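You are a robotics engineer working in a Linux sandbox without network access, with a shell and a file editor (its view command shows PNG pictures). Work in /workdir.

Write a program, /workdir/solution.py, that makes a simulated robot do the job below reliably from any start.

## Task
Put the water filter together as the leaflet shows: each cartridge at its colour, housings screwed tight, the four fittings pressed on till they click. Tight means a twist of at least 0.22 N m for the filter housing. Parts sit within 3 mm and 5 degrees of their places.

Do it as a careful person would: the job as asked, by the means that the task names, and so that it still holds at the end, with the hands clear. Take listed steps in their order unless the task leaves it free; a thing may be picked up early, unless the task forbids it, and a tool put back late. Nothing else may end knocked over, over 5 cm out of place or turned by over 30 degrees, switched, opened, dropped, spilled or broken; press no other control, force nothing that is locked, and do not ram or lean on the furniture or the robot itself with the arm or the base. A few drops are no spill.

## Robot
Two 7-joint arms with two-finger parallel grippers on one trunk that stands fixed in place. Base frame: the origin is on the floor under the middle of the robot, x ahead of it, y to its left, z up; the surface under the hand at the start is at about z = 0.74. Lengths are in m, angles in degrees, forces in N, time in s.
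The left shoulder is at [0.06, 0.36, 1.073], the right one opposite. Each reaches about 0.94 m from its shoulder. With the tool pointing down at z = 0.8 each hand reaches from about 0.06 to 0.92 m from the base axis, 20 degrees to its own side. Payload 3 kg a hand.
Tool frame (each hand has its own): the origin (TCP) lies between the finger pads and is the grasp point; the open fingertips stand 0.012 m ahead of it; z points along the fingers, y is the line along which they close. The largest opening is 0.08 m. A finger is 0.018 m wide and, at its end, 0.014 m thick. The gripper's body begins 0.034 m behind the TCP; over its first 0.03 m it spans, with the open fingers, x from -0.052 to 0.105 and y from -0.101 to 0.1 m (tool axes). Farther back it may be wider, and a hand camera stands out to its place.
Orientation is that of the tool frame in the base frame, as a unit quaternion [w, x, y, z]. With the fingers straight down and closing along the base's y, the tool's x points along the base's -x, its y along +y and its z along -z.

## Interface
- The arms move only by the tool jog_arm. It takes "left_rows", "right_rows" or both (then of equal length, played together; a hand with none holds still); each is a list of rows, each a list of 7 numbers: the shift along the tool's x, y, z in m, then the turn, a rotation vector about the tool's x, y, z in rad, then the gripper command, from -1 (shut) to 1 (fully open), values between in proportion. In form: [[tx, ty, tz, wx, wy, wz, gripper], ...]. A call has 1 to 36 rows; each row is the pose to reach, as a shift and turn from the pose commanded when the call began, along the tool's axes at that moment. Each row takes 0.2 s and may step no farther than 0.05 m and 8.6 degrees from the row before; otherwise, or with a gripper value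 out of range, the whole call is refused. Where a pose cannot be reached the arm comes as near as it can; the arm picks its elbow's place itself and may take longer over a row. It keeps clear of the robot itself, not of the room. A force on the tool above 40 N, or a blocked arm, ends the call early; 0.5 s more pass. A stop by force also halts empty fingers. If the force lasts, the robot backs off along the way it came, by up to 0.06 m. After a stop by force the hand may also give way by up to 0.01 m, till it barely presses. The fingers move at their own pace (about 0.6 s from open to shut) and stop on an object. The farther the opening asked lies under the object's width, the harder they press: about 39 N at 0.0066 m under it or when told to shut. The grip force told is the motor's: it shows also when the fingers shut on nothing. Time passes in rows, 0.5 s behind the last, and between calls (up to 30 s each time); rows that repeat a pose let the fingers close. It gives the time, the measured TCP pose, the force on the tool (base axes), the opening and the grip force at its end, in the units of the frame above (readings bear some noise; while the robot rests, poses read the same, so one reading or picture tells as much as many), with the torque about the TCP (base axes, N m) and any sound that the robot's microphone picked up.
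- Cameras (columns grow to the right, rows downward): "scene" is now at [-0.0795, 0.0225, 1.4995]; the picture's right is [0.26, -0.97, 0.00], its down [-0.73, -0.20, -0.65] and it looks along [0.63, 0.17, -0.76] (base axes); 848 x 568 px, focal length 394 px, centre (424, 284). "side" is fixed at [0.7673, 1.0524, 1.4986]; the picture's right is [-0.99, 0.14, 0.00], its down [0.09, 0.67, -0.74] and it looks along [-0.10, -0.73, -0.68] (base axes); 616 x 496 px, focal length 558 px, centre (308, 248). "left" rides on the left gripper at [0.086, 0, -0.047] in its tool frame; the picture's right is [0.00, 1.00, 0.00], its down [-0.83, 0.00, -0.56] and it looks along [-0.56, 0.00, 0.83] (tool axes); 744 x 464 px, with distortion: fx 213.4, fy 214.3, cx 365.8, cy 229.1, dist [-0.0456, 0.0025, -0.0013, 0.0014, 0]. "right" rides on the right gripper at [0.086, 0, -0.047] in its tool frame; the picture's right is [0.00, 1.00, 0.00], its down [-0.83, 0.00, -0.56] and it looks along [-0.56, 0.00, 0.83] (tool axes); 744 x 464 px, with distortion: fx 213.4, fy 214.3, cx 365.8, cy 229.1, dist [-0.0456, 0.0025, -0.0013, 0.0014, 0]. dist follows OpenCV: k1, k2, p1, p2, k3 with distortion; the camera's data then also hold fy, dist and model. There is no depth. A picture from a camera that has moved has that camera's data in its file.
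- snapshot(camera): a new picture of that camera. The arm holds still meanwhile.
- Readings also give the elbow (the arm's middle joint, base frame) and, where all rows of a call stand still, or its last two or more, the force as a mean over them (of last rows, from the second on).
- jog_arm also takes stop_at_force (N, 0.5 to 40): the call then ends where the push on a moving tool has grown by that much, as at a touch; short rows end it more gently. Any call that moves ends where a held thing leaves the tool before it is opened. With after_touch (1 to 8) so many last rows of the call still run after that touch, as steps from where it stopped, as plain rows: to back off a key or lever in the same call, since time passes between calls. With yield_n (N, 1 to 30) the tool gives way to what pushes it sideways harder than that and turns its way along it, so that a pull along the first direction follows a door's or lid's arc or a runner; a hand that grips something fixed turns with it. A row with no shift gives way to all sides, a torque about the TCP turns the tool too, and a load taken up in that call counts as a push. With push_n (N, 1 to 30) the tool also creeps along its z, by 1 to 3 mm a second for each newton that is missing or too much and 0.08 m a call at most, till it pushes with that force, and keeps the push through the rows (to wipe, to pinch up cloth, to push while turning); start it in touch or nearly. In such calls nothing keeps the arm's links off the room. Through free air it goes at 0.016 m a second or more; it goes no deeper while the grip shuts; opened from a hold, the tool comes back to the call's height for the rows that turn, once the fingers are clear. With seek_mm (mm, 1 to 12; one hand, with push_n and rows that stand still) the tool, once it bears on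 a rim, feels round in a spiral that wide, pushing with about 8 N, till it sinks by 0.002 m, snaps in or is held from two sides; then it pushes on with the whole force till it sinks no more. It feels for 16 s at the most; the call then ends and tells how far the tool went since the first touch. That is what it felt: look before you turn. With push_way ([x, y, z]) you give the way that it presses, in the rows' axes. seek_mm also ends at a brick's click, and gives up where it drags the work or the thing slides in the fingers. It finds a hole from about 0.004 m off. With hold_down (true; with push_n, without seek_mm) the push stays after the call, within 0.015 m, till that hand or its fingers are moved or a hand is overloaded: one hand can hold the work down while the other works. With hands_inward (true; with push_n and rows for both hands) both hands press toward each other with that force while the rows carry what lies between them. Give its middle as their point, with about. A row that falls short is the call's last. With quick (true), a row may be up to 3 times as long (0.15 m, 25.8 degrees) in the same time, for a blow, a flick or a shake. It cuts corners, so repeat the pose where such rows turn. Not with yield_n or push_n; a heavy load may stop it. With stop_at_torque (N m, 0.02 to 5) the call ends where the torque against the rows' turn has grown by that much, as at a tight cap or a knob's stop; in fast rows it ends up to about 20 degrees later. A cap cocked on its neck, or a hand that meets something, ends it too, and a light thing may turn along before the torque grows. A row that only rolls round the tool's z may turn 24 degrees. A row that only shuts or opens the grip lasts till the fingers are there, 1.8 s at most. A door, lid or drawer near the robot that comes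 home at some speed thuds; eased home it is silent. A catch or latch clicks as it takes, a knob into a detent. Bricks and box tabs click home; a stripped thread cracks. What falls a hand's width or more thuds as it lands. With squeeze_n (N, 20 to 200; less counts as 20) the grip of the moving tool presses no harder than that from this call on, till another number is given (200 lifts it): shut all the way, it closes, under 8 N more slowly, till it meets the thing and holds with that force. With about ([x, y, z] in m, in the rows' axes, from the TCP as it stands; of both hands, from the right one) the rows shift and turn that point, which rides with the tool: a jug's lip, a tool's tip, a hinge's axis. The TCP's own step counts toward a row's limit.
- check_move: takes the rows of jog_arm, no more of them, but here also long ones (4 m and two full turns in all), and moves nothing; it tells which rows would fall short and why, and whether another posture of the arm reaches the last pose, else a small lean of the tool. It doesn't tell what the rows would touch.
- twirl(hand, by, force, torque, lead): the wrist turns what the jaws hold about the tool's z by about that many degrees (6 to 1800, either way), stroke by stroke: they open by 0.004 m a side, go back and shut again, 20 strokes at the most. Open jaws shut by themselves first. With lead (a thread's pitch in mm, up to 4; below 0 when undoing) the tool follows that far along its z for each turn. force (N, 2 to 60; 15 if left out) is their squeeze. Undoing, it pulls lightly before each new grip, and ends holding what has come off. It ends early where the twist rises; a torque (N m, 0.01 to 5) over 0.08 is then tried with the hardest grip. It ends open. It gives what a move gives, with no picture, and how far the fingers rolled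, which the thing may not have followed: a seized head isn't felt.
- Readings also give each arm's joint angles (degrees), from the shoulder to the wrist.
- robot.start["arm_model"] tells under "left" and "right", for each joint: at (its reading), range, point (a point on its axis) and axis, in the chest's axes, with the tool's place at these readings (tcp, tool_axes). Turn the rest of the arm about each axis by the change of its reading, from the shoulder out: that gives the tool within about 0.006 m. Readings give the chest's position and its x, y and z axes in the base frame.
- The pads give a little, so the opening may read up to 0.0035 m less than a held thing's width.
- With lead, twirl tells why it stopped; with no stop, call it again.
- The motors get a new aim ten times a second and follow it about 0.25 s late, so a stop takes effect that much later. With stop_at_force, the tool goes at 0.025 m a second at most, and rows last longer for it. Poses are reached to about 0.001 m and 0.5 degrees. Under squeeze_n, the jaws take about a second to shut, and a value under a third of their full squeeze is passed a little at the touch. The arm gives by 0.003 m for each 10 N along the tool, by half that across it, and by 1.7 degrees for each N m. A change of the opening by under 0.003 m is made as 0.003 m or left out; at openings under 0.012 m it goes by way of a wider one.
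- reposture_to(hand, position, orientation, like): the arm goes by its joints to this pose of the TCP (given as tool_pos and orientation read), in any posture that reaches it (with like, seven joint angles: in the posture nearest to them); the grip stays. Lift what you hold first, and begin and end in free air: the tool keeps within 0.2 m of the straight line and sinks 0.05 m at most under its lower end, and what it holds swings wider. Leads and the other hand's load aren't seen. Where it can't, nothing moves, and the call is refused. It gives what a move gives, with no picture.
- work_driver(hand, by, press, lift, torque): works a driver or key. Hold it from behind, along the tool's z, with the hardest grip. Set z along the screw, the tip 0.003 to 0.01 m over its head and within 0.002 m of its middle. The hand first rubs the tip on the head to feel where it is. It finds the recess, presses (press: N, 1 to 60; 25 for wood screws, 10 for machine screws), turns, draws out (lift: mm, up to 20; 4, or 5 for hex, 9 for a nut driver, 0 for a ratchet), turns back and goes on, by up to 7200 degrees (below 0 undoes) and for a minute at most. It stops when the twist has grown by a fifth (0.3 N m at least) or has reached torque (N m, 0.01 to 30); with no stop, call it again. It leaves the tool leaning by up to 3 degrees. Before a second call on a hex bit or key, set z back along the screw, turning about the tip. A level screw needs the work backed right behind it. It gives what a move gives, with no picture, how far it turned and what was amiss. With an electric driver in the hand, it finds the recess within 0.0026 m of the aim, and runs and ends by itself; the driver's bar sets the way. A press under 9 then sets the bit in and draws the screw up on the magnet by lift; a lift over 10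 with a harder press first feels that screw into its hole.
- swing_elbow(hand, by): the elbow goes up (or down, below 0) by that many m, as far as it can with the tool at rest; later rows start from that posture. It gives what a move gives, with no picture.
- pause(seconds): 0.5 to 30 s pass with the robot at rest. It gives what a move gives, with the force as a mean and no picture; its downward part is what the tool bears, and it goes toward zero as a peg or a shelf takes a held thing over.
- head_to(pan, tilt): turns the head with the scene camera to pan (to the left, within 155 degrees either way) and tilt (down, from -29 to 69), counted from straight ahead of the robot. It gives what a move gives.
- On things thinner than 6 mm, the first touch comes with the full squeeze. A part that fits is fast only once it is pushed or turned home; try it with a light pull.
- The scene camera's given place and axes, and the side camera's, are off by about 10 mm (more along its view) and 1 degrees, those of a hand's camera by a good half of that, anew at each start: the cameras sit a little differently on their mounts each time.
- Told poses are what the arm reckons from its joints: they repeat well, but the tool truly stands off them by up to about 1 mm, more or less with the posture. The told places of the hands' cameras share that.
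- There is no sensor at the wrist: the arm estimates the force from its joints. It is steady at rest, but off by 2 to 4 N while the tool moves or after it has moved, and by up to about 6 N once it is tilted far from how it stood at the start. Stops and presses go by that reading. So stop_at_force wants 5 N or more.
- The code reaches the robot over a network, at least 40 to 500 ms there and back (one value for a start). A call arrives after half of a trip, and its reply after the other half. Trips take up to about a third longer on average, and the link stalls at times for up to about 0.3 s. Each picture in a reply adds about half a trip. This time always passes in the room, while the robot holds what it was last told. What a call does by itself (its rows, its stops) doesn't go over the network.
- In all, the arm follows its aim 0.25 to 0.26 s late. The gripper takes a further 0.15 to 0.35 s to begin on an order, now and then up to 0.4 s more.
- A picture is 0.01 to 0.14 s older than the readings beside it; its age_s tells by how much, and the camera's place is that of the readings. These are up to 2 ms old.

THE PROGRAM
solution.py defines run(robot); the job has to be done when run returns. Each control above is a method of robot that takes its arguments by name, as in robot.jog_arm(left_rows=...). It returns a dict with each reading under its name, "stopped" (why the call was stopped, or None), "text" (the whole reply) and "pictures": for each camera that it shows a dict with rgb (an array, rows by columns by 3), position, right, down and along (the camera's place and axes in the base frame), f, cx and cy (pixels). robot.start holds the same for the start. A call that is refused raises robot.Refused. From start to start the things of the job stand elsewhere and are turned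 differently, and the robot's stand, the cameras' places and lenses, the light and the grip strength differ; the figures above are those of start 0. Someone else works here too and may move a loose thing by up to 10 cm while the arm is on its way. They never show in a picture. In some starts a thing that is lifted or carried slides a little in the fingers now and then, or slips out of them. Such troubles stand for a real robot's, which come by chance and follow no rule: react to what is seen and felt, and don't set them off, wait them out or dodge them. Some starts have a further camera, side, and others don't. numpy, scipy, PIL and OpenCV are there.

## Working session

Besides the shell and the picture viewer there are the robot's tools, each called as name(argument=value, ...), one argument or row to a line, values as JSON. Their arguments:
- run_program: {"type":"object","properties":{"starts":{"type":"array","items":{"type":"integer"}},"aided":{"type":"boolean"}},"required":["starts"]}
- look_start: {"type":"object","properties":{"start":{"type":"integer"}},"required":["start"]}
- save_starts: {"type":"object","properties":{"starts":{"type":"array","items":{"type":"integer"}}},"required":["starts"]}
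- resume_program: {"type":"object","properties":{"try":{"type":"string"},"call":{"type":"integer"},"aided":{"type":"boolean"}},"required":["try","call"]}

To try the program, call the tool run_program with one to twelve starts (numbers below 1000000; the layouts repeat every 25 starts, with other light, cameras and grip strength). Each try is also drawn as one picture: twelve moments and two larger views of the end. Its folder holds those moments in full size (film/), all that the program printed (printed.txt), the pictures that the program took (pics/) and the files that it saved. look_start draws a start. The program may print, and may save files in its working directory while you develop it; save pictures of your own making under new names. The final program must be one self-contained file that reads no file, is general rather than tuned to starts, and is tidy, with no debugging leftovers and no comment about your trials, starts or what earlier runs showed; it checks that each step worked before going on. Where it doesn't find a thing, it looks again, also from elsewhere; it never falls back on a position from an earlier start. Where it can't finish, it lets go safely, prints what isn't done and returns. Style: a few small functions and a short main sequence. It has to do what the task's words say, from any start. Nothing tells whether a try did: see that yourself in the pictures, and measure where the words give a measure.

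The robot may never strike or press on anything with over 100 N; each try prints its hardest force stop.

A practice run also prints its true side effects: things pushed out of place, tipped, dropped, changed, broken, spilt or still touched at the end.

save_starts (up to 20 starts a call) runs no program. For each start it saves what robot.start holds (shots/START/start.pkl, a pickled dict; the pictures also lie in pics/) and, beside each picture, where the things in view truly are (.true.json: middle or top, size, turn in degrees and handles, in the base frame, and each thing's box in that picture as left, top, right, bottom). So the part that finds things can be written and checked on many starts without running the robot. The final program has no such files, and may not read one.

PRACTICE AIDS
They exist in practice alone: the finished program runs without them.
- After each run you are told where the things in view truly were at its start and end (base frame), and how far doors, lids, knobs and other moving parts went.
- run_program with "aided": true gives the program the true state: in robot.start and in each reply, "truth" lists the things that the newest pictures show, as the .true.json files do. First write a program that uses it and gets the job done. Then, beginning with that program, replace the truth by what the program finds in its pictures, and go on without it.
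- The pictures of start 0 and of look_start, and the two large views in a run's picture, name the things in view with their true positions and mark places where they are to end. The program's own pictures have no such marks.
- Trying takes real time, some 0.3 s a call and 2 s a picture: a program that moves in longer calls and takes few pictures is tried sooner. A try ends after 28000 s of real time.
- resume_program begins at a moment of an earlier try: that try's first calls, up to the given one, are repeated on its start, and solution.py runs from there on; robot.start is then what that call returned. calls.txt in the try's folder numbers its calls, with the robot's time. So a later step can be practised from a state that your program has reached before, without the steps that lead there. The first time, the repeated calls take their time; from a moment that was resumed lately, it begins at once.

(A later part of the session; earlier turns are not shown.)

```bash
cd /workdir && cat src/c_plan.py
```

```text
# ---------------------------------------------------------------- what is known

TABLE = 0.74
PEDESTAL = 0.016  # the height of the discs that the seals are laid out on


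@dataclass(eq=False)
class Part:
    kind: Kind
    place: np.ndarray = None  # where it was last seen or left
    home: np.ndarray = None  # where it was laid out
    seat: list = None
    lost: bool = False
    touched: bool = False
    fitted: bool = False  # it sits in its seat
    done: bool = False


@dataclass
class Load:
    """The part in the hand, with its origin and axes in the tool's frame and the width of the grip."""
    part: Part
    origin: np.ndarray
    axes: np.ndarray
    width: float

    def place(self, arm):
        axes = arm.axes @ self.axes
        tilt = Rotation.align_vectors([axes[:, 2]], [UP])[0]
        yaw = bearing(tilt.inv().apply(axes[:, 0]))
        return np.array([*arm.position + arm.axes @ self.origin, yaw, *tilt.as_rotvec(degrees=True)[:2]])

    def pose_for(self, place):
        pose = pose_of(place[:3], place_axes(place) @ self.axes.T)
        return pose - [*tool_axes(pose) @ self.origin, 0, 0]


class Job:
    """The arm, its camera and the scene.

    `bench` is the base's first place, which tells where the leaflets and the table's edge are.
    `mishaps` lists poses that have been of no use for the part in hand, each with what another try costs.
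    """

    def __init__(self, robot):
        self.robot, self.arm, self.mount = robot, Arm(robot, "left"), np.zeros(6)
        self.parts, self.table = [Part(kind) for kind, _ in sum(LEAFLET, [])], TABLE
        self.base = self.bench = self.load = None
        self.board, self.mishaps = Part(BOARD), []

    def look(self):
        return View(self.robot.snapshot(camera="left")["pictures"]["left"], self.arm, self.mount)

    def over_base(self, pose):
        return np.array([*placed(np.array(pose[:3]), self.base), self.base[3] + pose[3], pose[4]])

    def seat(self, part):
        return np.array([*self.over_base([*part.seat, 0]), 0])

    def free_seats(self, part):
        taken = [other.seat for other in self.parts if other is not part]
        return [seat for kind, seat in sum(LEAFLET, []) if kind is part.kind and seat not in taken]

    def target(self, part):
        """Where the hand lets a part go: a seal is laid on top of its collar."""
        return self.seat(part) + [0, 0, SEAL.entry * (part.kind is SEAL), 0, 0, 0]

    def holder(self, kind):
        return placed(np.array([FITTINGS[kind], 0, 0]), self.board.place)

    def socket(self, part):
        """Where a fitting can stand between two grips: the spout loose in its port, others in the stopper's holder."""
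        return placed(np.r_[OUTLET, 0.002], self.base) if part.kind is SPOUT else self.holder(STOPPER)

    def loose(self, but=None):
        return [part for part in self.parts
                if part is not but and part.place is not None and not (part.fitted or part.lost)]

    def posts(self, but):
        """Upright cylinders (x, y, radius, top) round the base, the boards and all parts but one."""
        posts = posts_of(BASE, self.base) + [(x, y, 0.018, z) for x, y, z in placed(CORNERS, self.base)]
        for x, y in {(x, y) for _, (x, y, _, _) in sum(LEAFLET, [])} - {but and tuple(but.seat[:2])}:
            posts.append((*placed(np.array([x, y, 0]), self.base)[:2], 0.0105 if y else 0.027, self.base[2] + 0.015))
        for part in self.parts:
            if part.kind.rest and part.home is not None:
                posts.append((*part.home[:2], 0.042, self.table + 0.008))
                posts += [(*part.home[:2], 0.0285, self.table + PEDESTAL)] * (part.touched and part.kind is SEAL)
                posts += [(*part.home[:2], 0.0105, self.table + 0.022)] * part.kind.stemmed
            if part.fitted:
                posts += posts_of(part.kind, self.seat(part))
        return posts + [post for part in self.loose(but) for post in posts_of(part.kind, part.place)]


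def posts_of(kind, place):
    lean = abs(np.sin(np.radians(tilt_of(place))))
    return [(x, y, radius, z + radius * lean) for offset, radius, top in kind.posts for x, y, z in
            placed(np.linspace([offset, 0, top], [offset, 0, 0], 1 + int(lean * top / 0.008)), place)]


# ---------------------------------------------------------------- planning

AZIMUTHS = np.arange(-180, 180, 10)
RELEASE = 0.005  # how much the jaws open to let a part go
PINCH = 0.008  # how far ahead of the TCP a part turns between the pads
LINK = 0.053  # radius of the wrist's links
UPPER_ARM, FOREARM = 0.3266, 0.3928


def hand_at(poses, points):
    return poses[:, None, :3] + points @ tool_axes(poses).swapaxes(1, 2)


def links_at(arm, poses):
    """Points in the last links of the arm: first the wrist, last the forearm, which bulges to one side."""
    along, tcp = tool_axes(poses)[:, :, 2], poses[:, :3]
    flange = tcp - 0.207 * along
    side = unit(np.cross(arm.shoulder - flange, along))
    wrist = flange + 0.088 * np.cross(along, side)
    forearm = wrist + 0.11 * unit(arm.shoulder - wrist)
    return np.stack([wrist, flange, tcp - 0.14 * along, wrist + 0.085 * side, forearm, forearm + 0.075 * side], 1)


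def wrist_bends(arm, poses, wrists):
    """The sine of how far the hand bends down from the forearm; the wrist hardly bends the other way."""
    line = wrists - arm.shoulder
    span = np.linalg.norm(line, axis=1, keepdims=True)
    slope = np.arccos(np.minimum((span ** 2 + FOREARM ** 2 - UPPER_ARM ** 2) / (2 * span * FOREARM), 1))
    under = unit(np.cross(line, np.cross(line, UP))) * np.cos(slope) - unit(line) * np.sin(slope)
    return (tool_axes(poses)[:, :, 2] * under).sum(1)


def clearance(job, points, posts):
    """Least distance of each set of points from the table and from upright cylinders."""
    least = (points[..., 2] - job.table).min(-1)
    for x, y, radius, top in posts:
        out, over = np.hypot(points[..., 0] - x, points[..., 1] - y) - radius, points[..., 2] - top
        distance = np.where((out > 0) & (over > 0), np.hypot(out, over), np.maximum(out, over))
        least = np.minimum(least, distance.min(-1))
    return least


def leaflet_costs(job, poses):
    """Keeps the hand off the leaflets behind the base: one stands upright, the one at the inlet end leans back."""
    points = np.concatenate([poses[:, None, :3], hand_at(poses, BODY[::3]), links_at(job.arm, poses)], 1)
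    x, y, z = np.moveaxis((points - job.bench[:3]) @ place_axes(job.bench), -1, 0)
    room = np.maximum(y + 0.1 - 0.06 * np.abs(x) + 0.7 * z * (x > 0.05), z - 0.235)
    room[:, -6:] -= LINK
    return np.maximum(np.minimum(room[:, 0] - 0.042, 0.02) - room.min(1), 0) ** 2 * 1e4


def pose_costs(job, poses, part, width):
    """How awkward each pose is with this part: little room, little reach to spare, much lean."""
    shoulder, links = job.arm.shoulder, links_at(job.arm, poses)
    posts = [post for post in job.posts(part) if np.linalg.norm(post[:2] - poses[0, :2]) < 0.35]
    room = np.minimum.reduce([clearance(job, hand_at(poses, BODY), posts), clearance(job, links, posts) - LINK,
                              2.5 * clearance(job, hand_at(poses, finger_points(width)), posts) + 0.004])
    spare = UPPER_ARM + FOREARM - np.linalg.norm(links[:, 0] - shoulder, axis=1)
    bend, lean = wrist_bends(job.arm, poses, links[:, 0]), np.abs(poses[:, 4])
    roll = np.abs(wrapped(poses[:, 3] - bearing(poses[:, :3] - shoulder) + 45))
    costs = (np.maximum(0.025 - room, 0) ** 2 * 2e4 + np.maximum(0.02 - spare, 0) * 100 + np.maximum(0.2 - bend, 0) * 100
             + leaflet_costs(job, poses) + lean / 25 + roll / 200 + np.maximum(roll - 120, 0) / 10)
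    for pose, cost in job.mishaps:
        costs[(np.abs(wrapped(poses - pose)) < [0.007, 0.007, 0.007, 15, 12]).all(1)] += cost
    return np.where((room > 0.002) & (spare > 0.001) & (bend > -0.15) & (roll + lean / 2 < 160), costs, np.inf)


def in_hand(grip):
    """The origin and the axes that a part has in the tool's frame with a grip."""
    axes = (tool_axes(np.r_[0, 0, 0, grip[:2]]) @ turned(UP * np.radians(grip[6]))).T
    return -axes @ grip[2:5], axes


def grasp_poses(places, grip):
    """The poses for a grip on a part at these places, and by how much the level jaws miss its slant."""
    axes, hand = place_axes(places), in_hand(grip)[1].T
    poses = pose_of(places[..., :3] + axes @ (grip[2:5] + PINCH * hand[:, 2]), axes @ hand)
    poses[..., :3] -= PINCH * tool_axes(poses)[..., 2]
    return poses, np.abs(axes[..., 2, :] @ hand[:, 1])


def grip_costs(job, part, place, play, swings=(0,)):
    """The cost of each grip on a part at a place, and by how much the part counts as turned for it."""
    kind = part.kind
    turns = np.array(swings) if kind.keyed else AZIMUTHS + bearing(place[4:]) - place[3]
    places = np.array([kind.spun(place, turn) if turn else place for turn in turns])
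    costs = np.full((len(kind.all_grips), len(turns)), np.inf)
    for row, grip in zip(costs, kind.all_grips):
        poses, slant = grasp_poses(places, grip)
        fair = (slant < 0.35) & (np.abs(poses[:, 4]) < 60)
        if fair.any():
            row[fair] = pose_costs(job, poses[fair], part, grip[5] + play) + 100 * slant[fair] ** 2 + grip[7]
            row += 1500 * (poses[:, 2].max() - poses[:, 2]) * (kind is SEAL)  # a tipped ring is freest at its top
    costs += kind.keyed * np.abs(turns) / 10
    return costs.min(1), turns[costs.argmin(1)]


def spare_places(job, part):
    """Where a part can be set down to be gripped anew: in a socket, or where a seal or a housing was."""
    kind, lying, posts = part.kind, tilt_of(part.place) > 45, job.posts(part)
    places = [np.r_[job.socket(part), yaw, 0, 0] for yaw in (AZIMUTHS if kind.keyed else [0]) if kind.stemmed]
    for other in job.parts:
        if other.touched and other.kind in (SEAL, HOUSING):
            level = job.table + PEDESTAL * (other.kind is SEAL)
            for posture in kind.resting([level], [0] * (not kind.stemmed) + [90] * bool(lying), 30):
                place = posture + [*other.home[:2], 0, 0, 0, 0]
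                if clearance(job, kind.cloud(place) * [1, 1, 0] + UP * (level + 0.004), posts) > 0.003:
                    places.append(place)
    return places


def both_ends(part):
    """The place of a lying cylinder, and the one with its ends changed over."""
    place = part.place
    return place, np.r_[placed(part.kind.posts[0][2] * UP, place), 0, place[4:] * (1 - 180 / tilt_of(place))]


@dataclass
class Plan:
    grip: np.ndarray
    pick_turn: float
    spot: np.ndarray  # where the part goes; None for its seat
    put_turn: float

    def pick(self, part):
        return grasp_poses(part.kind.spun(part.place, self.pick_turn), self.grip)[0]

    def put(self, job, part):
        place = job.target(part) if self.spot is None else self.spot
        if self.spot is not None and part.kind.stemmed and upright(place):
            place = np.r_[job.socket(part), place[3:]]
        return place + [0, 0, 0, self.put_turn, 0, 0]


def plan(job, part):
    """Chooses the grip, and where the part goes with it: to its seat, or to a place on the way there."""
    kind = part.kind
    if kind in CARTRIDGES.values() and not upright(part.place):  # its ends are alike
        part.place = min(both_ends(part), key=lambda end: grip_costs(job, part, end, kind.play)[0][:len(kind.grips)].min())
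    swings = range(-20, 21, 5) if kind is SPOUT and upright(part.place) else [0]  # the jaws turn it as they shut
    pick, pick_turns = grip_costs(job, part, part.place, kind.play, swings)
    if kind is SEAL and tilt_of(part.place) < 10 and np.isfinite(pick[0]):
        pick[1:] = np.inf
    puts, spots = [grip_costs(job, part, job.target(part), RELEASE)], [None]
    if kind is SPOUT:
        puts[0][0][len(kind.grips):] = np.inf  # it is pressed on by its top
    if (pick + puts[0][0]).min() > 14 and kind is not SEAL:
        spots += spare_places(job, part)
        puts += [grip_costs(job, part, spot, kind.play) for spot in spots[1:]]
    put, put_turns = np.swapaxes(puts, 0, 1)
    onward = np.r_[0, np.full(len(spots) - 1, np.inf)]
    for _ in range(2):
        onward = np.minimum(onward, 6 + (put + (put + onward[:, None]).min(0)).min(1))
    costs = pick + put + onward[:, None]
    spot, grip = np.unravel_index(costs.argmin(), costs.shape)
    if np.isinf(costs.min()):
        raise NoRoom("the hand finds no room")
    return Plan(kind.all_grips[grip], pick_turns[grip], spots[spot], put_turns[spot, grip])


def shift_cost(job, part, shift):
    """How awkward it is to shift a lying part: things in its way, little room or reach there, the table's edge."""
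    posts, cloud = job.posts(part), part.kind.cloud(part.place)
    moved, middle = (cloud + np.outer([0.5, 1], shift)[:, None]).reshape(-1, 1, 3), cloud.mean(0) + shift
    return (min(grip_costs(job, part, part.place + [*shift, 0, 0, 0], part.kind.play)[0].min(), 30)
            - 3000 * np.minimum(clearance(job, moved + 0.002 * UP, posts), 0).mean()
            - 500 * clearance(job, moved * [1, 1, 0] + (job.table + 0.03) * UP, posts).mean()
            + 400 * max(np.linalg.norm((middle - job.arm.shoulder)[:2]) - 0.7, 0)
            + 400 * max((middle - job.bench[:3]) @ heading(job.bench[3] + 90) - 0.15, 0))


def plan_nudge(job, part):
    """The first and last pose of the shut fingertips, which push a lying part from behind or draw it by its top."""
    cloud, strokes = part.kind.cloud(part.place), []
    crest, floor = cloud[cloud[:, 2] > cloud[:, 2].max() - 0.002].mean(0), cloud[:, 2].min()
    hands = np.array([[0, 0, 0, azimuth, pitch] for azimuth in AZIMUTHS for pitch in LEANS[::2]], float)
    hands[:, :3] -= 0.012 * tool_axes(hands)[:, :, 2]
    for way in heading(AZIMUTHS[::3]):
        behind = np.r_[(crest - way * (((crest - cloud) @ way).max() + 0.016))[:2], floor + 0.006]
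        cost, shift = shift_cost(job, part, 0.035 * way), np.r_[0.042 * way, 0, 0]
        on_top = 30 if floor > job.table + 0.004 else 4  # a board would come along
        for tip, extra in ((behind, 0), (crest - 0.005 * way - 0.002 * UP, on_top)):
            poses = hands + [*tip, 0, 0]
            costs = sum(pose_costs(job, ends, part, 0) for ends in (poses, poses + shift)) / 2 + np.abs(poses[:, 4]) / 8
            strokes.append((cost + extra + costs.min(), poses[costs.argmin()], shift))
    cost, pose, shift = min(strokes, key=lambda stroke: stroke[0])
    if np.isinf(cost):
        raise Trouble("the fingertips find no room")
    return pose, pose + shift


def safe_heights(job, way):
    """The least height of each pose: a load is carried low, an empty hand goes over everything."""
    load, points = job.load, np.vstack([BODY[::2], finger_points(job.arm.width)])
    if not load:
        return way[:, 2] + job.table + 0.15 - hand_at(way, points)[..., 2].min(1)
    points = hand_at(way, np.vstack([points, load.origin + load.part.kind.cloud(np.zeros(6)) @ load.axes.T]))
    girth = np.r_[np.zeros(points.shape[1]), [LINK] * 6]
    x, y, z = np.moveaxis(np.concatenate([points, links_at(job.arm, way)], 1), -1, 0)
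    ground = np.full(z.shape, job.table + 0.004)
    for post_x, post_y, radius, top in job.posts(load.part):
        ground[(np.hypot(x - post_x, y - post_y) < radius + girth + 0.012) & (ground < top)] = top
    gap = 0.02 if load.part.kind.rest else 0.04  # a tall part may slide far down in the jaws
    return way[:, 2] + (ground + gap + girth - z).max(1)


def course(job, *corners):
    """Poses through these corners that pass over all that stands on the way, and the cost of going there."""
    start, goal, steps = corners[0], corners[-1], np.abs(np.diff(corners, axis=0))
    marks = np.cumsum([0, *np.hypot(*steps.T[:2]) + 0.002 * steps[:, 3:].sum(1) + 1e-6])
    length = marks[-1]
    shares = np.linspace(0, 1, int(length / 0.01) + 2)
    way = np.transpose([np.interp(shares * length, marks, column) for column in np.transpose(corners)])
    heights = safe_heights(job, way)
    heights[[0, -1]] = np.maximum(heights[[0, -1]], [start[2], goal[2]])
    way[:, 2] = (heights - 2 * length * np.abs(shares - shares[:, None])).max(1)
    if job.bench is None:
        return way, 0
    edge = np.maximum((way[:, :3] - job.bench[:3]) @ heading(job.bench[3] + 90) - 0.09, 0) * bool(job.load)
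    return way, length * np.mean((way[:, 2] - job.table) ** 2 + 3 * edge ** 2 + 0.0015 * leaflet_costs(job, way))


def detours(job, start, goal):
    """Bends that a course may take: none, one aside, or two along the front of the base, far from the table's edge."""
    def bend(point):
        before, after = np.linalg.norm((point - start[:3])[:2]), np.linalg.norm((goal[:3] - point)[:2])
        return np.r_[point, (after * start + before * goal)[3:] / (before + after)]

    yield []
    if job.bench is not None:
        yield from ([bend(start[:3] + 0.1 * heading(job.bench[3] + turn))] for turn in range(0, 181, 30))
    if job.load:
        ends = np.clip((np.array([start[:3], goal[:3]]) - job.base[:3]) @ heading(job.base[3]), -0.24, 0.24)
        for y in (0.072, 0.085, 0.1, 0.115):
            lane = [bend(placed(np.array([x, y, 0]), job.base)) for x in ends]
            yield lane
            yield [np.r_[pose[:3], wrapped(job.base[3] - 90), pose[4]] for pose in lane]


def travel(job, goal):
    """Goes to a pose, round or over whatever stands on the way."""
    arm = job.arm
    if not job.load and np.abs(arm.joints[:5:2]).max() > 110:
        arm.untwist()
    start, goal = arm.pose, arm.unwound(goal)
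    pace = dict(speed=0.1, spin=30, roughly=True) if job.load else dict(roughly=True)
    if np.abs(goal - start) @ [1, 1, 0, 0.002, 0.002] > 0.02:
        way, _ = min((course(job, start, *bends, goal) for bends in detours(job, start, goal)), key=lambda pair: pair[1])
        if way[0, 2] > start[2] + 0.002:
            arm.go(way[0], **pace)
        arm.go(*way, **pace)
    if np.abs(goal - arm.pose).max() > 0.0005:
        arm.go(goal, **pace)
```

```bash
cd /workdir && cat src/d_find.py
```

```text
# ---------------------------------------------------------------- finding things

MOUNT_SPREAD = np.array([0.008] * 3 + [0.012] * 3)
OVERVIEWS = np.array([[0.58, 0.36, 1.06, 0, 0], [0.5, 0.2, 1.1, -45, 0], [0.6, 0.5, 1.1, -60, 10]])
# Poses in the base's frame.
CALIBRATION = [(-0.05, 0.03, 0.146, 0, -10), (0.05, 0.03, 0.146, -180, -10), (0, -0.02, 0.146, -90, 10)]
LOOKOUTS = [(0, 0.1, 0.2, -90, 0), (-0.28, 0.06, 0.21, -90, 0), (0.26, 0.11, 0.2, -90, -5), (0.26, 0.03, 0.2, -30, 10),
            (0.2, 0.22, 0.2, -60, -10), (-0.1, 0.2, 0.2, -120, -10), (-0.25, 0.05, 0.24, -160, 0)]


def uncovered(job, view, but=None):
    """A picture without the fingers, the load and the fitted parts, but for those under one seat."""
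    clouds = [part.kind.cloud(job.seat(part)) for part in job.parts if part.fitted and part.seat[:2] != but]
    return view.without(view.fingers + clouds + ([job.load.part.kind.cloud(job.load.place(job.arm))] if job.load else []))


def search_base(job, view, middle, reach):
    postures = BASE.standing(UP * (job.table + BASE.rest), range(0, 360, 3))
    for place in search([view], BASE, grid(middle, reach, BASE.grain), postures):
        return place if support([view], BASE.shape, place, BASE.grain)[0] > BASE.least else None


def find_base(job):
    """Looks for the base from high up."""
    for pose in OVERVIEWS:
        travel(job, pose)
        view = job.look()
        view = view.without(view.fingers)
        place = search_base(job, view, pose, 0.45)
        if place is not None:
            job.base = place
            return view
    raise Trouble("the base is not in sight")


def calibrate(job):
    """Fits the hand camera's mount and the base's place together, from several sides."""
    for _ in range(3):
        job.mount[:] = 0
        views = [find_base(job)]
        for pose in CALIBRATION:
            travel(job, job.over_base(pose))
            views.append(uncovered(job, job.look()))
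            job.base = refine(views, BASE.shape, job.base, [0.02, 0.02, 0.002, 3, 0, 0], (14, 10, 6, 3, 2, 1.5), MOUNT_SPREAD)
        if abs(job.base[2] - BASE.rest - TABLE) < 0.003:
            job.base[2] = TABLE + BASE.rest
        job.base = refine(views, BASE.shape, job.base, [0.02, 0.02, 0, 3, 0, 0], (2, 1.5, 1.5), MOUNT_SPREAD)
        job.bench, job.table = job.base, job.base[2] - BASE.rest
        if min(support([view], BASE.shape, job.base)[0] for view in views) > 0.25:
            return views
    raise Trouble("the pictures of the base do not agree")


def sight_base(job, view):
    """Follows the base in a new picture; False if it has moved by more than a little or is not in view."""
    def fit(guess, spread):
        place = refine([view], BASE.shape, guess, spread * np.array([1, 1, 0, 300, 0, 0]), (8, 5, 3, 2, 1.5, 1.5))
        return support([view], BASE.shape, place, least_seen=0.3)[0], place

    known, view = job.base, uncovered(job, view)
    score, place = fit(known, 0.001)
    guess = search_base(job, view, known, 0.15) if score < 0.22 else None
    if guess is not None:
        score, place = max((score, place), fit(guess, 0.01), key=lambda pair: pair[0])
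    if score >= 0.22:
        job.base = place
        return np.linalg.norm((place - known)[:4] * [1, 1, 1, 0.003]) < 0.008
    if not job.load:
        view = uncovered(job, find_base(job))
        job.base = refine([view], BASE.shape, job.base, [0.01, 0.01, 0, 3, 0, 0], (6, 3, 2, 1.5))
        return False
    return score > 0.1 or job.load.part.kind in FITTINGS  # it is mostly hidden from close by; a click will tell


def match(job, kind, views, guess, any_posture=False):
    """Fits a part near a guess; gives how well the pictures bear it out, and its place."""
    shape, views = kind.shape_at(guess), [view.without(view.fingers) for view in views]
    freedom = np.array([0.004, 0.004, 0.004, 8 * kind.keyed, 8, 8])
    level = freedom * [1, 1, 0, 1, 0, 0]
    place = refine(views, shape, guess, freedom if any_posture else level, (6, 4, 2, 1.5, 1.5))
    if not any_posture:
        return max(support([view], shape, place)[0] for view in views) * possible(job, kind, place), place
    flat = settled(job, kind, place)
    places = [place] + ([] if flat is None else [refine(views, shape, flat, level, (2, 1.5))])
    scores = np.median([support([view], shape, places) for view in views], 0)
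    best = -1 if scores[-1] > scores[0] - 0.075 else 0
    return scores[best] * possible(job, kind, places[best]), places[best]


def settled(job, kind, place):
    """The place at which a part stands or lies flat on a surface, if it nearly does."""
    tilt = 90 * round(tilt_of(place) / 90)
    flat = np.r_[place[:4], tilt * unit(place[4:])]
    flat[:3] += kind.cloud(place).mean(0) - kind.cloud(flat).mean(0)
    gap = min(kind.cloud(flat)[:, 2].min() - job.table - np.array([0, BOARD.rest, PEDESTAL, BASE.rest]), key=abs)
    if abs(gap) < 0.004 and abs(tilt - tilt_of(place)) < (3 if kind is SEAL else 10):
        return flat - [0, 0, gap, 0, 0, 0]


def possible(job, kind, place):
    """Whether a part at this place stays out of the table and the base."""
    x, y, z = ((kind.cloud(place) - job.base[:3]) @ place_axes(job.base)).T
    return (z > np.where((np.abs(x) < 0.175) & (np.abs(y) < 0.042), -0.005, -0.004 - BASE.rest)).all()


def sight(job, part, views, guesses, any_posture=False):
    """Takes the best of some guesses as the place of a part; False if the pictures bear none out."""
    matches = [match(job, part.kind, views, guess, any_posture) for guess in guesses]
    score, place = max(matches, key=lambda pair: pair[0], default=(0, None))
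    if score > part.kind.least:
        part.place, part.lost = place, False
        part.home = part.home if part.touched else place
    return score > part.kind.least


def candidates(job, part, views, middle, reach, postures):
    """The likeliest places of a part round a point, but for those that other things take up."""
    ports = [BASE.shape.rims[:, :3][BASE.shape.rims[:, 1] * sign > 0] for sign in (1, -1)] + [circle(*TAP, 0, 0.012)]
    clouds = [placed(port, job.base) for port in ports]
    clouds += [other.kind.cloud(other.place) for other in job.loose(part) if part.touched and not other.kind.rest]
    views = [uncovered(job, view, part.seat and part.seat[:2]).without(clouds) for view in views]
    spots = grid(middle, reach, part.kind.grain)
    x, y = ((spots - job.bench[:2]) @ place_axes(job.bench)[:2, :2]).T
    spots = spots[(np.abs(x) < 0.55) & (y > -0.13) & (np.linalg.norm(spots - job.arm.shoulder[:2], axis=1) < 0.95)]
    return [guess for guess in itertools.islice(search(views, part.kind, spots, postures), 10)
            if all(np.linalg.norm((guess - other.place)[:2]) > 0.02 for other in job.loose(part))][:4]


def spot(job, part, views, middle, reach, postures, any_posture=False):
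    return sight(job, part, views, candidates(job, part, views, middle, reach, postures), any_posture)


def spot_laid_out(job, part, views):
    """Searches for a part as it is laid out. The elbow and the spout stand in line with the knob and the stopper."""
    kind, row = part.kind, {other.kind: other.place for other in job.loose() if not other.touched}
    if not kind.keyed:
        return spot(job, part, views, job.base, 0.55, kind.standing(UP * (job.table + kind.rest)))
    guide = STOPPER if kind is ELBOW else ELBOW
    if KNOB not in row or guide not in row:
        return False
    yaw = bearing(row[guide] - row[KNOB])
    job.board.place = BOARD.standing([*(row[guide][:3] - FITTINGS[guide] * heading(yaw))[:2], job.table + BOARD.rest], [yaw])[0]
    if kind is ELBOW:
        return spot(job, part, views, job.holder(kind), 0.004, kind.standing(UP * (job.table + kind.rest), [yaw + 90]))
    part.place = part.home = kind.standing(job.holder(kind), [yaw + 90])[0]
    part.lost = False  # it is looked at when its turn comes
    return True


def survey(job, views):
    """Goes from lookout to lookout till all parts are found that the hand has not had yet."""
    wanted = sorted((part for part in job.parts if not part.touched), key=lambda part: part.kind.keyed)
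    for part in wanted:
        part.lost = True
    for count, pose in enumerate(LOOKOUTS, 1):
        travel(job, job.over_base(pose))
        views.append(job.look())
        if count >= 3:
            wanted = [part for part in wanted if not spot_laid_out(job, part, views)]
            if not wanted:
                return
    for part in wanted:
        if not spot_laid_out(job, part, views):
            hunt(job, part)


def views_round(job, point, height, count):
    """Takes pictures of a point from several sides."""
    outward = (point[:3] - job.arm.shoulder) * [1, 1, 0]
    above, front = point[:3] - unit(outward) * max(np.linalg.norm(outward) - 0.68, 0), heading(job.bench[3] + 90)
    above += front * max(0.03, 0.06 - (above - job.bench[:3]) @ front)
    poses = np.array([[*above[:2], job.table + height, azimuth, 0] for azimuth in AZIMUTHS])
    costs = np.minimum(pose_costs(job, poses, None, job.arm.width), 1000)
    for _ in range(count):
        pose = poses[costs.argmin()]
        costs += 30 * np.maximum(1 - np.abs(wrapped(AZIMUTHS - pose[3])) / 80, 0)
        travel(job, pose)
        yield job.look()


def bore_shown(job, end):
    """Looks at one end of the lying knob: above 0 if it has the dark bore, below 0 if it is plain."""
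    way = place_axes(end)[:, 2]
    pose = np.r_[(end[:3] - 0.06 * way)[:2], job.table + 0.17, bearing(way), 0]
    if pose_costs(job, pose[None], None, job.arm.width)[0] > 20:
        return 0
    travel(job, pose)
    return job.look().shows("dark", placed(circle(0, 0, 0, 0.002), end)).max() - 0.3


def inspect(job, part, guess):
    """Settles by close pictures from three sides whether a part is near a guess, and how it lies."""
    kind, middle = part.kind, part.kind.cloud(guess).mean(0)
    views = list(views_round(job, middle, 0.18, 3))
    tilts = (0, 15, 30, 45, 60, 75) if kind is SEAL else (0, 75, 90, 105)
    postures = kind.resting(job.table + np.arange(0, 0.055, 0.006), tilts, 8)
    if kind.posts[0][2] > 0.04:
        postures = postures[place_axes(postures)[:, :, 2] @ place_axes(guess)[:, 2] > 0.85]
    if not spot(job, part, views, middle, 0.024, postures, any_posture=True):
        return False
    if kind is KNOB and tilt_of(part.place) > 60:
        part.place = max(both_ends(part), key=lambda end: bore_shown(job, end))
    return True


def in_port(job, part, view):
    """Whether a small fitting has fallen into its own port: its colour then shows where its head belongs."""
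    def shown(view):
        return np.mean(view.shows(paint, head) - view.shows("dark", head)) > 0.5

    (paint, point), seat = part.kind.marks[0], job.seat(part)
    head = placed(point + circle(0, 0, 0.003, 0.004), seat)
    views = list(views_round(job, seat, 0.18, 3)) if shown(view) else []
    if sum(map(shown, views)) < 2:
        return False
    places = part.kind.standing(seat + [0, 0, 0.001, 0, 0, 0], range(0, 360, 5))
    part.place, part.lost = places[support(views, part.kind.shape_at(seat), places).argmax()], False
    return True


def hunt(job, part):
    """Looks for a part that may lie anyhow: round where it was last, then from the lookouts."""
    def views():
        if part.place is not None:
            yield from views_round(job, part.place, 0.26, 2)
        for pose in LOOKOUTS:
            travel(job, job.over_base(pose))
            yield job.look()

    tilts = (0, 30, 55) if part.kind is SEAL else (0, 90)
    part.lost, postures = True, part.kind.resting(job.table + np.array([0, 0.017, 0.036]), tilts, 8)
    for view in views():
        if part.kind is SPOUT and any(follow_spout(job, part, view, at_outlet) for at_outlet in (False, True)):
            return
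        if part.kind in (STOPPER, ELBOW, KNOB) and part.seat and in_port(job, part, view):
            return
        for guess in candidates(job, part, [view], view.eye, 0.36, postures):
            if match(job, part.kind, [view], guess)[0] > part.kind.least and inspect(job, part, guess):
                return
    raise NotFound("it is not in sight")


def follow_spout(job, part, view, at_outlet):
    """The spout mirrors its surroundings: its stem is placed by the holder or port, and the picture tells its yaw."""
    if not at_outlet:
        follow(job, job.board, view)
    turns = np.arange(-180, 180, 5)
    places = SPOUT.standing(job.socket(part) if at_outlet else job.holder(SPOUT), part.place[3] + turns)
    scores = support([view.without(view.fingers)], SPOUT.shape_at(places[0]), places)
    unturned = scores[np.abs(turns) <= 20].max() > max(scores.max() - 0.1, SPOUT.least)
    if scores.max() > SPOUT.least:
        part.place, part.lost = places[np.abs(turns).argmin() if unturned else scores.argmax()], False
    return scores.max() > SPOUT.least


def follow(job, part, view):
    """Finds a part again in a new picture, where it was or near there."""
    known = part.place
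    if part.kind is SPOUT and upright(known):
        return follow_spout(job, part, view, known[2] > job.base[2])
    turns = range(-40, 41, 10) if part.kind.keyed else [0]
    postures = np.array([[0, 0, known[2], known[3] + turn, *known[4:]] for turn in turns])
    seen = sight(job, part, [view], [known]) or (not part.touched and spot(job, part, [view], known, 0.13, postures))
    if not upright(known) and np.linalg.norm((part.place - known)[:3]) < 0.006:
        part.place = known  # it was measured from three sides
    return seen


def slid(place, arm, slides):
    """The place of the load after it has slid (ahead, sideways, up), pitched and rolled between the jaws."""
    ahead, side, pivot = heading(arm.pose[3]), heading(arm.pose[3] + 90), arm.position + PINCH * arm.axes[:, 2]
    turns = slides[:, 3:] @ [side, ahead]
    origins = np.einsum("nij,nj->ni", turned(np.radians(turns)), place[:3] - pivot + slides[:, :3] @ [ahead, side, UP])
    return np.c_[pivot + origins, np.full(len(slides), place[3]), place[4:] + turns[:, :2]]


def sight_load(job, view):
    """Measures how the load sits in the jaws; False if it has slid."""
    arm, load, kind = job.arm, job.load, job.load.part.kind
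    if arm.width < 0.002:
        raise Trouble("the hand is empty")
    known, spread, shape = load.place(arm), np.array(kind.slides), Shape(kind.shape.cylinders, kind.glints)
    crown = placed(np.vstack([circle(0, 0, 0.107, 0.018), circle(0, 0, 0.095, 0.02)]), known)  # it mirrors the hand
    views = [view.without([crown] if kind is HOUSING else view.fingers if kind in (SEAL, STOPPER, ELBOW, KNOB) else [])]
    steps = np.array(list(itertools.product([-1.5, 0, 1.5], [0], np.arange(-15, 4) / 3, np.arange(-12, 13) / 3,
                                            np.arange(-4, 5) * 0.75)))
    steps = np.unique(steps * (spread > 0), axis=0)
    guesses = slid(known, arm, steps * spread)
    scores = support(views, shape, guesses, 0.002, least_seen=0.4) - 0.003 * (steps ** 2).sum(1)
    places = [known] + [refine(views, shape, guess, slid(guess, arm, np.diag(spread)) - guess)
                        for guess in [known, *guesses[np.argsort(-scores)[:2]]]]
    scores = support(views, shape, places, least_seen=0.4) + [0.12, 0.03, 0, 0]
    place = places[scores.argmax()]
    if scores.max() < kind.least:
        raise Trouble("it sits askew in the hand")
    if np.linalg.norm((place - known) * [1, 1, 1, 0, 0.0005, 0.0005]) < 0.0025:
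        return True
    load.origin, load.axes = (place[:3] - arm.position) @ arm.axes, arm.axes.T @ place_axes(place)
    return False
```

```bash
cd /workdir && cat src/e_steps.py
```

```text
# ---------------------------------------------------------------- taking and putting

# Offsets (ahead, sideways) at which a seat is felt for; a part is known less well along the jaws than between them.
FEELERS = set(itertools.product(np.arange(-5, 6) * 0.0015, np.arange(-2, 3) * 0.0013))


def approach(job, part):
    """Comes down over a part, looking on the way; searches or plans anew if it is not where it was."""
    for _ in range(5):
        known, searched = part.place, part.lost
        if part.lost and part.touched:
            hunt(job, part)
        elif part.lost:
            survey(job, [])  # its neighbours may have been moved with it
        sure = searched and np.linalg.norm((part.place - known)[:3]) < 0.004
        way, known = plan(job, part), part.place
        job.arm.jaws = (way.grip[5] + part.kind.play) / 0.04 - 1
        for height in (0.11, 0.045):
            travel(job, lifted(way.pick(part), height))
            view = job.look()
            seen = follow(job, part, view) or sure
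            shift = np.linalg.norm((part.place - known)[:4] * [1, 1, 1, 0.0005])
            part.lost = not seen or (shift > 0.02 and not part.touched)
            if part.lost or shift > 0.008:
                break
            for other in job.loose(part):
                if height > 0.1 and not other.kind.rest and np.linalg.norm((other.place - known)[:2]) < 0.2:
                    follow(job, other, view)
        else:
            return way
    raise Trouble("it does not stay in one place")


def take(job, part, way):
    """Grips a part and lifts it clear."""
    arm, pose = job.arm, way.pick(part)
    arm.go(lifted(pose, 0.035))
    part.touched = True
    job.mishaps.append((pose, 8 if upright(part.place) else np.inf))
    if arm.move(lifted(pose, 0.004), speed=0.025, stop_at_force=8):
        arm.move(lifted(pose, -0.003 * (part.kind is SEAL)), speed=0.006, stop_at_force=8)
    if arm.position[2] > pose[2] + 0.0025:
        raise Trouble("the fingers met something")
    origin, axes = in_hand(way.grip)
    origin += (pose[:3] - arm.position) @ arm.axes * [1, 0, 1]
    if not -0.003 < arm.grip(0, squeeze_n=20 if part.kind is SEAL else 200) - way.grip[5] < 0.002:
        raise Trouble("the grip missed")
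    job.mishaps.pop()
    part.place = part.kind.spun(part.place, way.pick_turn)
    job.load, arm.clicked = Load(part, origin, axes, arm.width), False
    arm.go(lifted(pose, 0.02), speed=0.03)


def align(job, part, way):
    """Carries the load low to the front of the base, then over where it goes; gives the pose that it will have there."""
    def goal():
        return job.load.pose_for(way.put(job, part))

    def in_line():
        view = job.look()
        if way.spot is not None and part.kind.stemmed:
            sight(job, job.board, [uncovered(job, view)], [job.board.place])
        return sight_load(job, view) & (not on_base or view.eye[2] < job.base[2] + 0.04 or sight_base(job, view))

    on_base = way.put(job, part)[2] > job.base[2] - 0.001
    if on_base and part.kind is not SEAL:
        porch = goal() + [*(0.064 + part.kind.posts[0][1] - part.seat[1]) * heading(job.base[3] + 90), 0, 0]
        porch[2] = safe_heights(job, porch[None])[0]
        travel(job, porch)
        in_line()
    for _ in range(5):
        travel(job, lifted(goal(), 0.014 + (part.kind.entry if way.spot is None else 0.014) * (part.kind is not SEAL)))
        if in_line():
            return goal()
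    raise Trouble("it does not come into line")


def press(arm, pose, force, speed=0.008):
    """Pushes down on a pose till the force is there; gives the height that is left over it."""
    arm.move(lifted(pose, -0.004 - force / 1500), speed=speed, stop_at_force=force)
    if not arm.stopped:
        arm.go(lifted(pose, 0.002))
    elif "force" not in arm.stopped and not arm.clicked:
        raise Trouble(arm.stopped)
    return arm.position[2] - pose[2]


def feel(arm, home, force, slack, count):
    """Lowers the load till it is within the slack of home; gives the pose, or None.

    At a rim it feels round about, lightly so that nothing creeps in the jaws, and closer where the rim gives way.
    """
    height, lefts, middle = arm.position[2] - home[2], {}, np.zeros(2)
    while len(lefts) < count + 8 * middle.any():
        spot = min(sorted(FEELERS - set(lefts), reverse=True), key=lambda spot: np.hypot(*(spot - middle) * [1, 1.7]))
        pose = home + np.r_[spot @ heading(home[3] + np.array([0, 90])), 0, 0]
        arm.go(lifted(pose, height), speed=0.05)
        left = press(arm, pose, 5, 0.005) if lefts else None
        if not lefts or left < np.median(list(lefts.values())) - 0.0004:
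            left = press(arm, pose, force, 0.012)
            if left < slack:
                return pose
            middle = np.array(spot) if left < min(lefts.values(), default=0) else middle
        lefts[spot], height = left, max(left + 0.005, 0.019)
        arm.go(lifted(arm.pose, height - left), speed=0.05)


def feel_in(job, part, way, force, slack):
    """Brings the load into line and lowers it; where it does not go in, looks again."""
    for count in (13, 21, 45):
        pose = feel(job.arm, align(job, part, way), force, slack, count)
        if pose is not None:
            return pose
    raise Trouble("it does not go in")


def let_go(job, play=RELEASE, rise=0.04):
    arm, load = job.arm, job.load
    arm.grip(max(arm.width, load.width if load else 0) + play)
    if load:
        load.part.place, job.load = load.place(arm), None
    arm.go(lifted(arm.pose, rise), speed=0.08, roughly=True)


def set_down(job, part, way):
    """Lowers the load to a place where it stands or lies by itself, and lets it go."""
    feel_in(job, part, way, 8, 0.008 if part.kind.stemmed and upright(way.spot) else 0.02)
    let_go(job, 0.01)
    part.place = way.put(job, part)
    part.lost = not upright(part.place)  # it may have rolled


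def nudge(job, part):
    """Shifts a part that no grip fits towards more room."""
    arm, (start, end) = job.arm, plan_nudge(job, part)
    arm.grip(0)
    travel(job, lifted(start, 0.045))
    arm.move(start, speed=0.015, stop_at_force=6)
    depth = arm.position[2] - start[2] - 0.002 * bool(arm.stopped)
    arm.move(lifted(start, depth), lifted(end, depth), speed=0.02, stop_at_force=20)
    arm.go(lifted(arm.pose, 0.03), speed=0.02, roughly=True)
    part.place, part.lost = part.place + [*(end - start) / 2, 0], True
    job.mishaps.append((start, 15))
    face_base(job, part)


def back_off(job, part):
    """After a mishap: puts back what the hand still holds, or lets go and rises, and the part has to be found anew."""
    arm, load = job.arm, job.load
    if load and "left the tool" not in arm.stopped and arm.width > 0.002:
        with contextlib.suppress(Trouble):
            arm.go(lifted(arm.pose, 0.02), speed=0.05, roughly=True)
            travel(job, lifted(load.pose_for(part.place), 0.03))
            feel(arm, load.pose_for(part.place), 8, 0.008, 13)
    part.lost = True
    with contextlib.suppress(Trouble):
        let_go(job, 0.01, 0.06)


# ---------------------------------------------------------------- the leaflet's steps

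def sight_seal(job, part):
    """How the seal lies on its collar."""
    job.arm.go(job.over_base([*part.seat[:2], 0.046, -90, 0]))
    view = job.look()
    sight_base(job, view)
    views, seat = [view.without(view.fingers)], job.seat(part)
    places = [refine(views, SEAL.shape, seat + [0, 0, height, 0, 0, 0], [0.004, 0.004, 0.004, 0, 10, 10],
                     (12, 8, 6, 4, 2, 1.5, 1.5)) for height in (0.002, 0.012)]
    scores = support(views, SEAL.shape, places)
    place = places[scores.argmax()]
    if scores.max() < 0.15 or np.linalg.norm((place - seat)[:2]) > 0.01:
        raise Trouble("it is not on its collar")
    return place


def fit_seal(job, part, way):
    job.arm.move(align(job, part, way), speed=0.012, stop_at_force=8)
    let_go(job, SEAL.play, 0.025)
    strip_down(job, part)


def caught(job, part):
    """Whether a seal that has fallen lies on a free collar, which then becomes its seat."""
    for seat in job.free_seats(part):
        if np.linalg.norm(placed(np.array(seat[:3]), job.base)[:2] - part.place[:2]) < 0.007:
            part.seat = seat
            return True
    return False


def strip_down(job, part):
    """Levels a seal that lies on its collar and strips it down with the fingertips."""
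    arm = job.arm
    arm.jaws = 0.042 / 0.04 - 1
    ring = sight_seal(job, part)
    for _ in range(4):
        turn = wrapped(2 * (bearing(ring[4:]) - job.base[3] + 90)) / 2 * (tilt_of(ring) > 3)
        pose = job.over_base([*part.seat[:2], 0.0163, np.clip(turn, -58, 58) - 90, 0])
        for width, height in ((0.042, 0.01), (0.051, 0)):
            arm.go(lifted(pose, 0.028))
            arm.grip(width)
            left = press(arm, lifted(pose, height), 32, 0.01)
        arm.go(lifted(pose, 0.028))
        ring = sight_seal(job, part)
        if left < 0.0018 and ring[2] < job.seat(part)[2] + 0.002 and tilt_of(ring) < 4:
            return
    raise Trouble("it does not go down the collar")


def fit_cartridge(job, part, way):
    feel_in(job, part, way, 32, 0.004)
    let_go(job, 0.01)
    views = itertools.chain([face_base(job, part)], views_round(job, job.seat(part), 0.21, 2))
    if not any(match(job, part.kind, [view], job.seat(part))[0] > 0.15 for view in views):
        raise Trouble("it is not in its seat")


def fit_housing(job, part, way):
    feel_in(job, part, way, 8, 0.0135)
    let_go(job, 0.013, 0.012)


def stroke(job, part, spin):
    """Turns a housing on as far as the hand can between its neighbours; True if it is too tight to turn."""
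    arm, start = job.arm, job.over_base([*part.seat[:2], 0.096, -32, 0])
    arm.grip(0.068)
    arm.go(start, spin=110, quick=True)
    if abs(arm.grip(0) - HOUSING.grips[0][5]) > 0.003:
        raise Trouble("the grip missed")
    arm.move(arm.pose - [0, 0, 0, 116, 0], spin=spin, push_n=10, stop_at_torque=0.5)
    return "torque" in arm.stopped and wrapped(start[3] - arm.pose[3]) < 6


def tighten(job, part):
    """Screws a housing down till the twist is there. One that has missed its thread is drawn up till that catches."""
    job.arm.grip(0.068)
    travel(job, job.over_base([*part.seat[:2], 0.1, -32, 0]))
    tight = any(stroke(job, part, 100 if count < 6 else 28) for count in range(12))
    if not tight:
        job.arm.move(lifted(job.arm.pose, 0.012), speed=0.004, stop_at_force=8)
    elif not part.seat[0]:
        draw_nearer(job)
    let_go(job, 0.012, 0.04 if tight else 0.012)
    return tight


def draw_nearer(job):
    """Slides the base a little towards the shoulder by its middle housing: fitting the elbow takes a long reach."""
    arm = job.arm
    arm.grip(0.068)
    arm.go(job.over_base([0, 0, 0.085, -90, 0]))
    arm.grip(0)
    shift = 0.028 * heading(bearing(arm.shoulder - job.base[:3]))
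    arm.go(arm.pose + [*shift, 0, 0], speed=0.02)
    arm.go(arm.pose - [*shift / 28, 0, 0])
    job.base = job.base + [*shift * 26 / 28, 0, 0, 0]


def fit_fitting(job, part, way):
    """Presses a fitting in till it clicks; where the fingers come down too far for that, it grips higher."""
    arm, pose = job.arm, feel_in(job, part, way, 8, 0.008)
    outward = np.r_[heading(bearing(pose[:3] - arm.shoulder)), 0, 0]
    for slants in ((0.0015, 0), (0.0015, 0.003), (0.0015, -0.0015)):
        for slant in slants:
            if not arm.clicked:
                press(arm, pose + slant * outward, 33)
        if arm.clicked:
            let_go(job)
            break
        if part.kind is SPOUT:  # it may stand beside its port, and would topple
            arm.go(lifted(arm.pose, 0.03), speed=0.03)
            pose = feel_in(job, part, way, 8, 0.008)
        else:
            arm.grip(arm.width + RELEASE)
            arm.go(lifted(pose, arm.position[2] - pose[2] + 0.004))
            arm.grip(0)
    if job.load or not arm.clicked:
        raise Trouble("it has not clicked home")


FITTERS = {SEAL: fit_seal, HOUSING: fit_housing, **dict.fromkeys(CARTRIDGES.values(), fit_cartridge),
           **dict.fromkeys(FITTINGS, fit_fitting)}


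def face_base(job, part):
    """Looks from the front where the base now stands."""
    travel(job, job.over_base([0.8 * part.seat[0], 0.07, 0.15, -90, 0]))
    view = job.look()
    sight_base(job, view)
    return view


def bring(job, part):
    """Carries a part to its seat, or to a place on the way there; True once it sits in its seat."""
    if part.lost and part.touched:
        hunt(job, part)
    if part.kind is SEAL and caught(job, part):
        travel(job, lifted(job.over_base([*part.seat[:3], -90, 0]), 0.05))
        strip_down(job, part)
    else:
        try:
            way = approach(job, part)
        except NoRoom:
            return nudge(job, part)
        take(job, part, way)
        if way.spot is not None:
            return set_down(job, part, way)
        FITTERS[part.kind](job, part, way)
    part.fitted = True
    return True


def persist(job, step, part):
    """Repeats a step till it has worked, and backs off after each mishap."""
    patience, job.mishaps = 12, []
    while patience > 0:
        patience -= 1
        try:
            if step(job, part):
                return
        except Trouble as trouble:
            print(f"{part.kind.name}: {trouble}")
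            patience -= 4 * isinstance(trouble, NotFound)
            back_off(job, part)
            face_base(job, part)
    raise Trouble(f"the {part.kind.name} could not be fitted")


def install(job, part):
    persist(job, bring, part)
    if part.kind is HOUSING:
        persist(job, tighten, part)
        face_base(job, part)
    part.done = True


def in_order(job):
    """The parts step by step, each with its seat; within a step, those in front go first."""
    for step in LEAFLET:
        kinds, front = [kind for kind, _ in step], placed(np.array([-0.1, 0.3, 0]), job.base)
        for _ in step:
            part = min((part for part in job.parts if part.kind in kinds and not part.seat),
                       key=lambda part: np.linalg.norm(part.place[:3] - front))
            part.seat = job.free_seats(part)[0]
            yield part


def run(robot):
    other, job = Arm(robot, "right"), Job(robot)
    try:
        other.move(lifted(other.pose, 0.08))
        other.move(np.array([0.35, -0.4, 1.15, 0, 0]))
        survey(job, calibrate(job))
        for part in in_order(job):
            install(job, part)
    except Trouble as trouble:
        print(f"Stopped: {trouble}. Not done:", ", ".join(part.kind.name for part in job.parts if not part.done))
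    with contextlib.suppress(Trouble):
        travel(job, OVERVIEWS[0])
```

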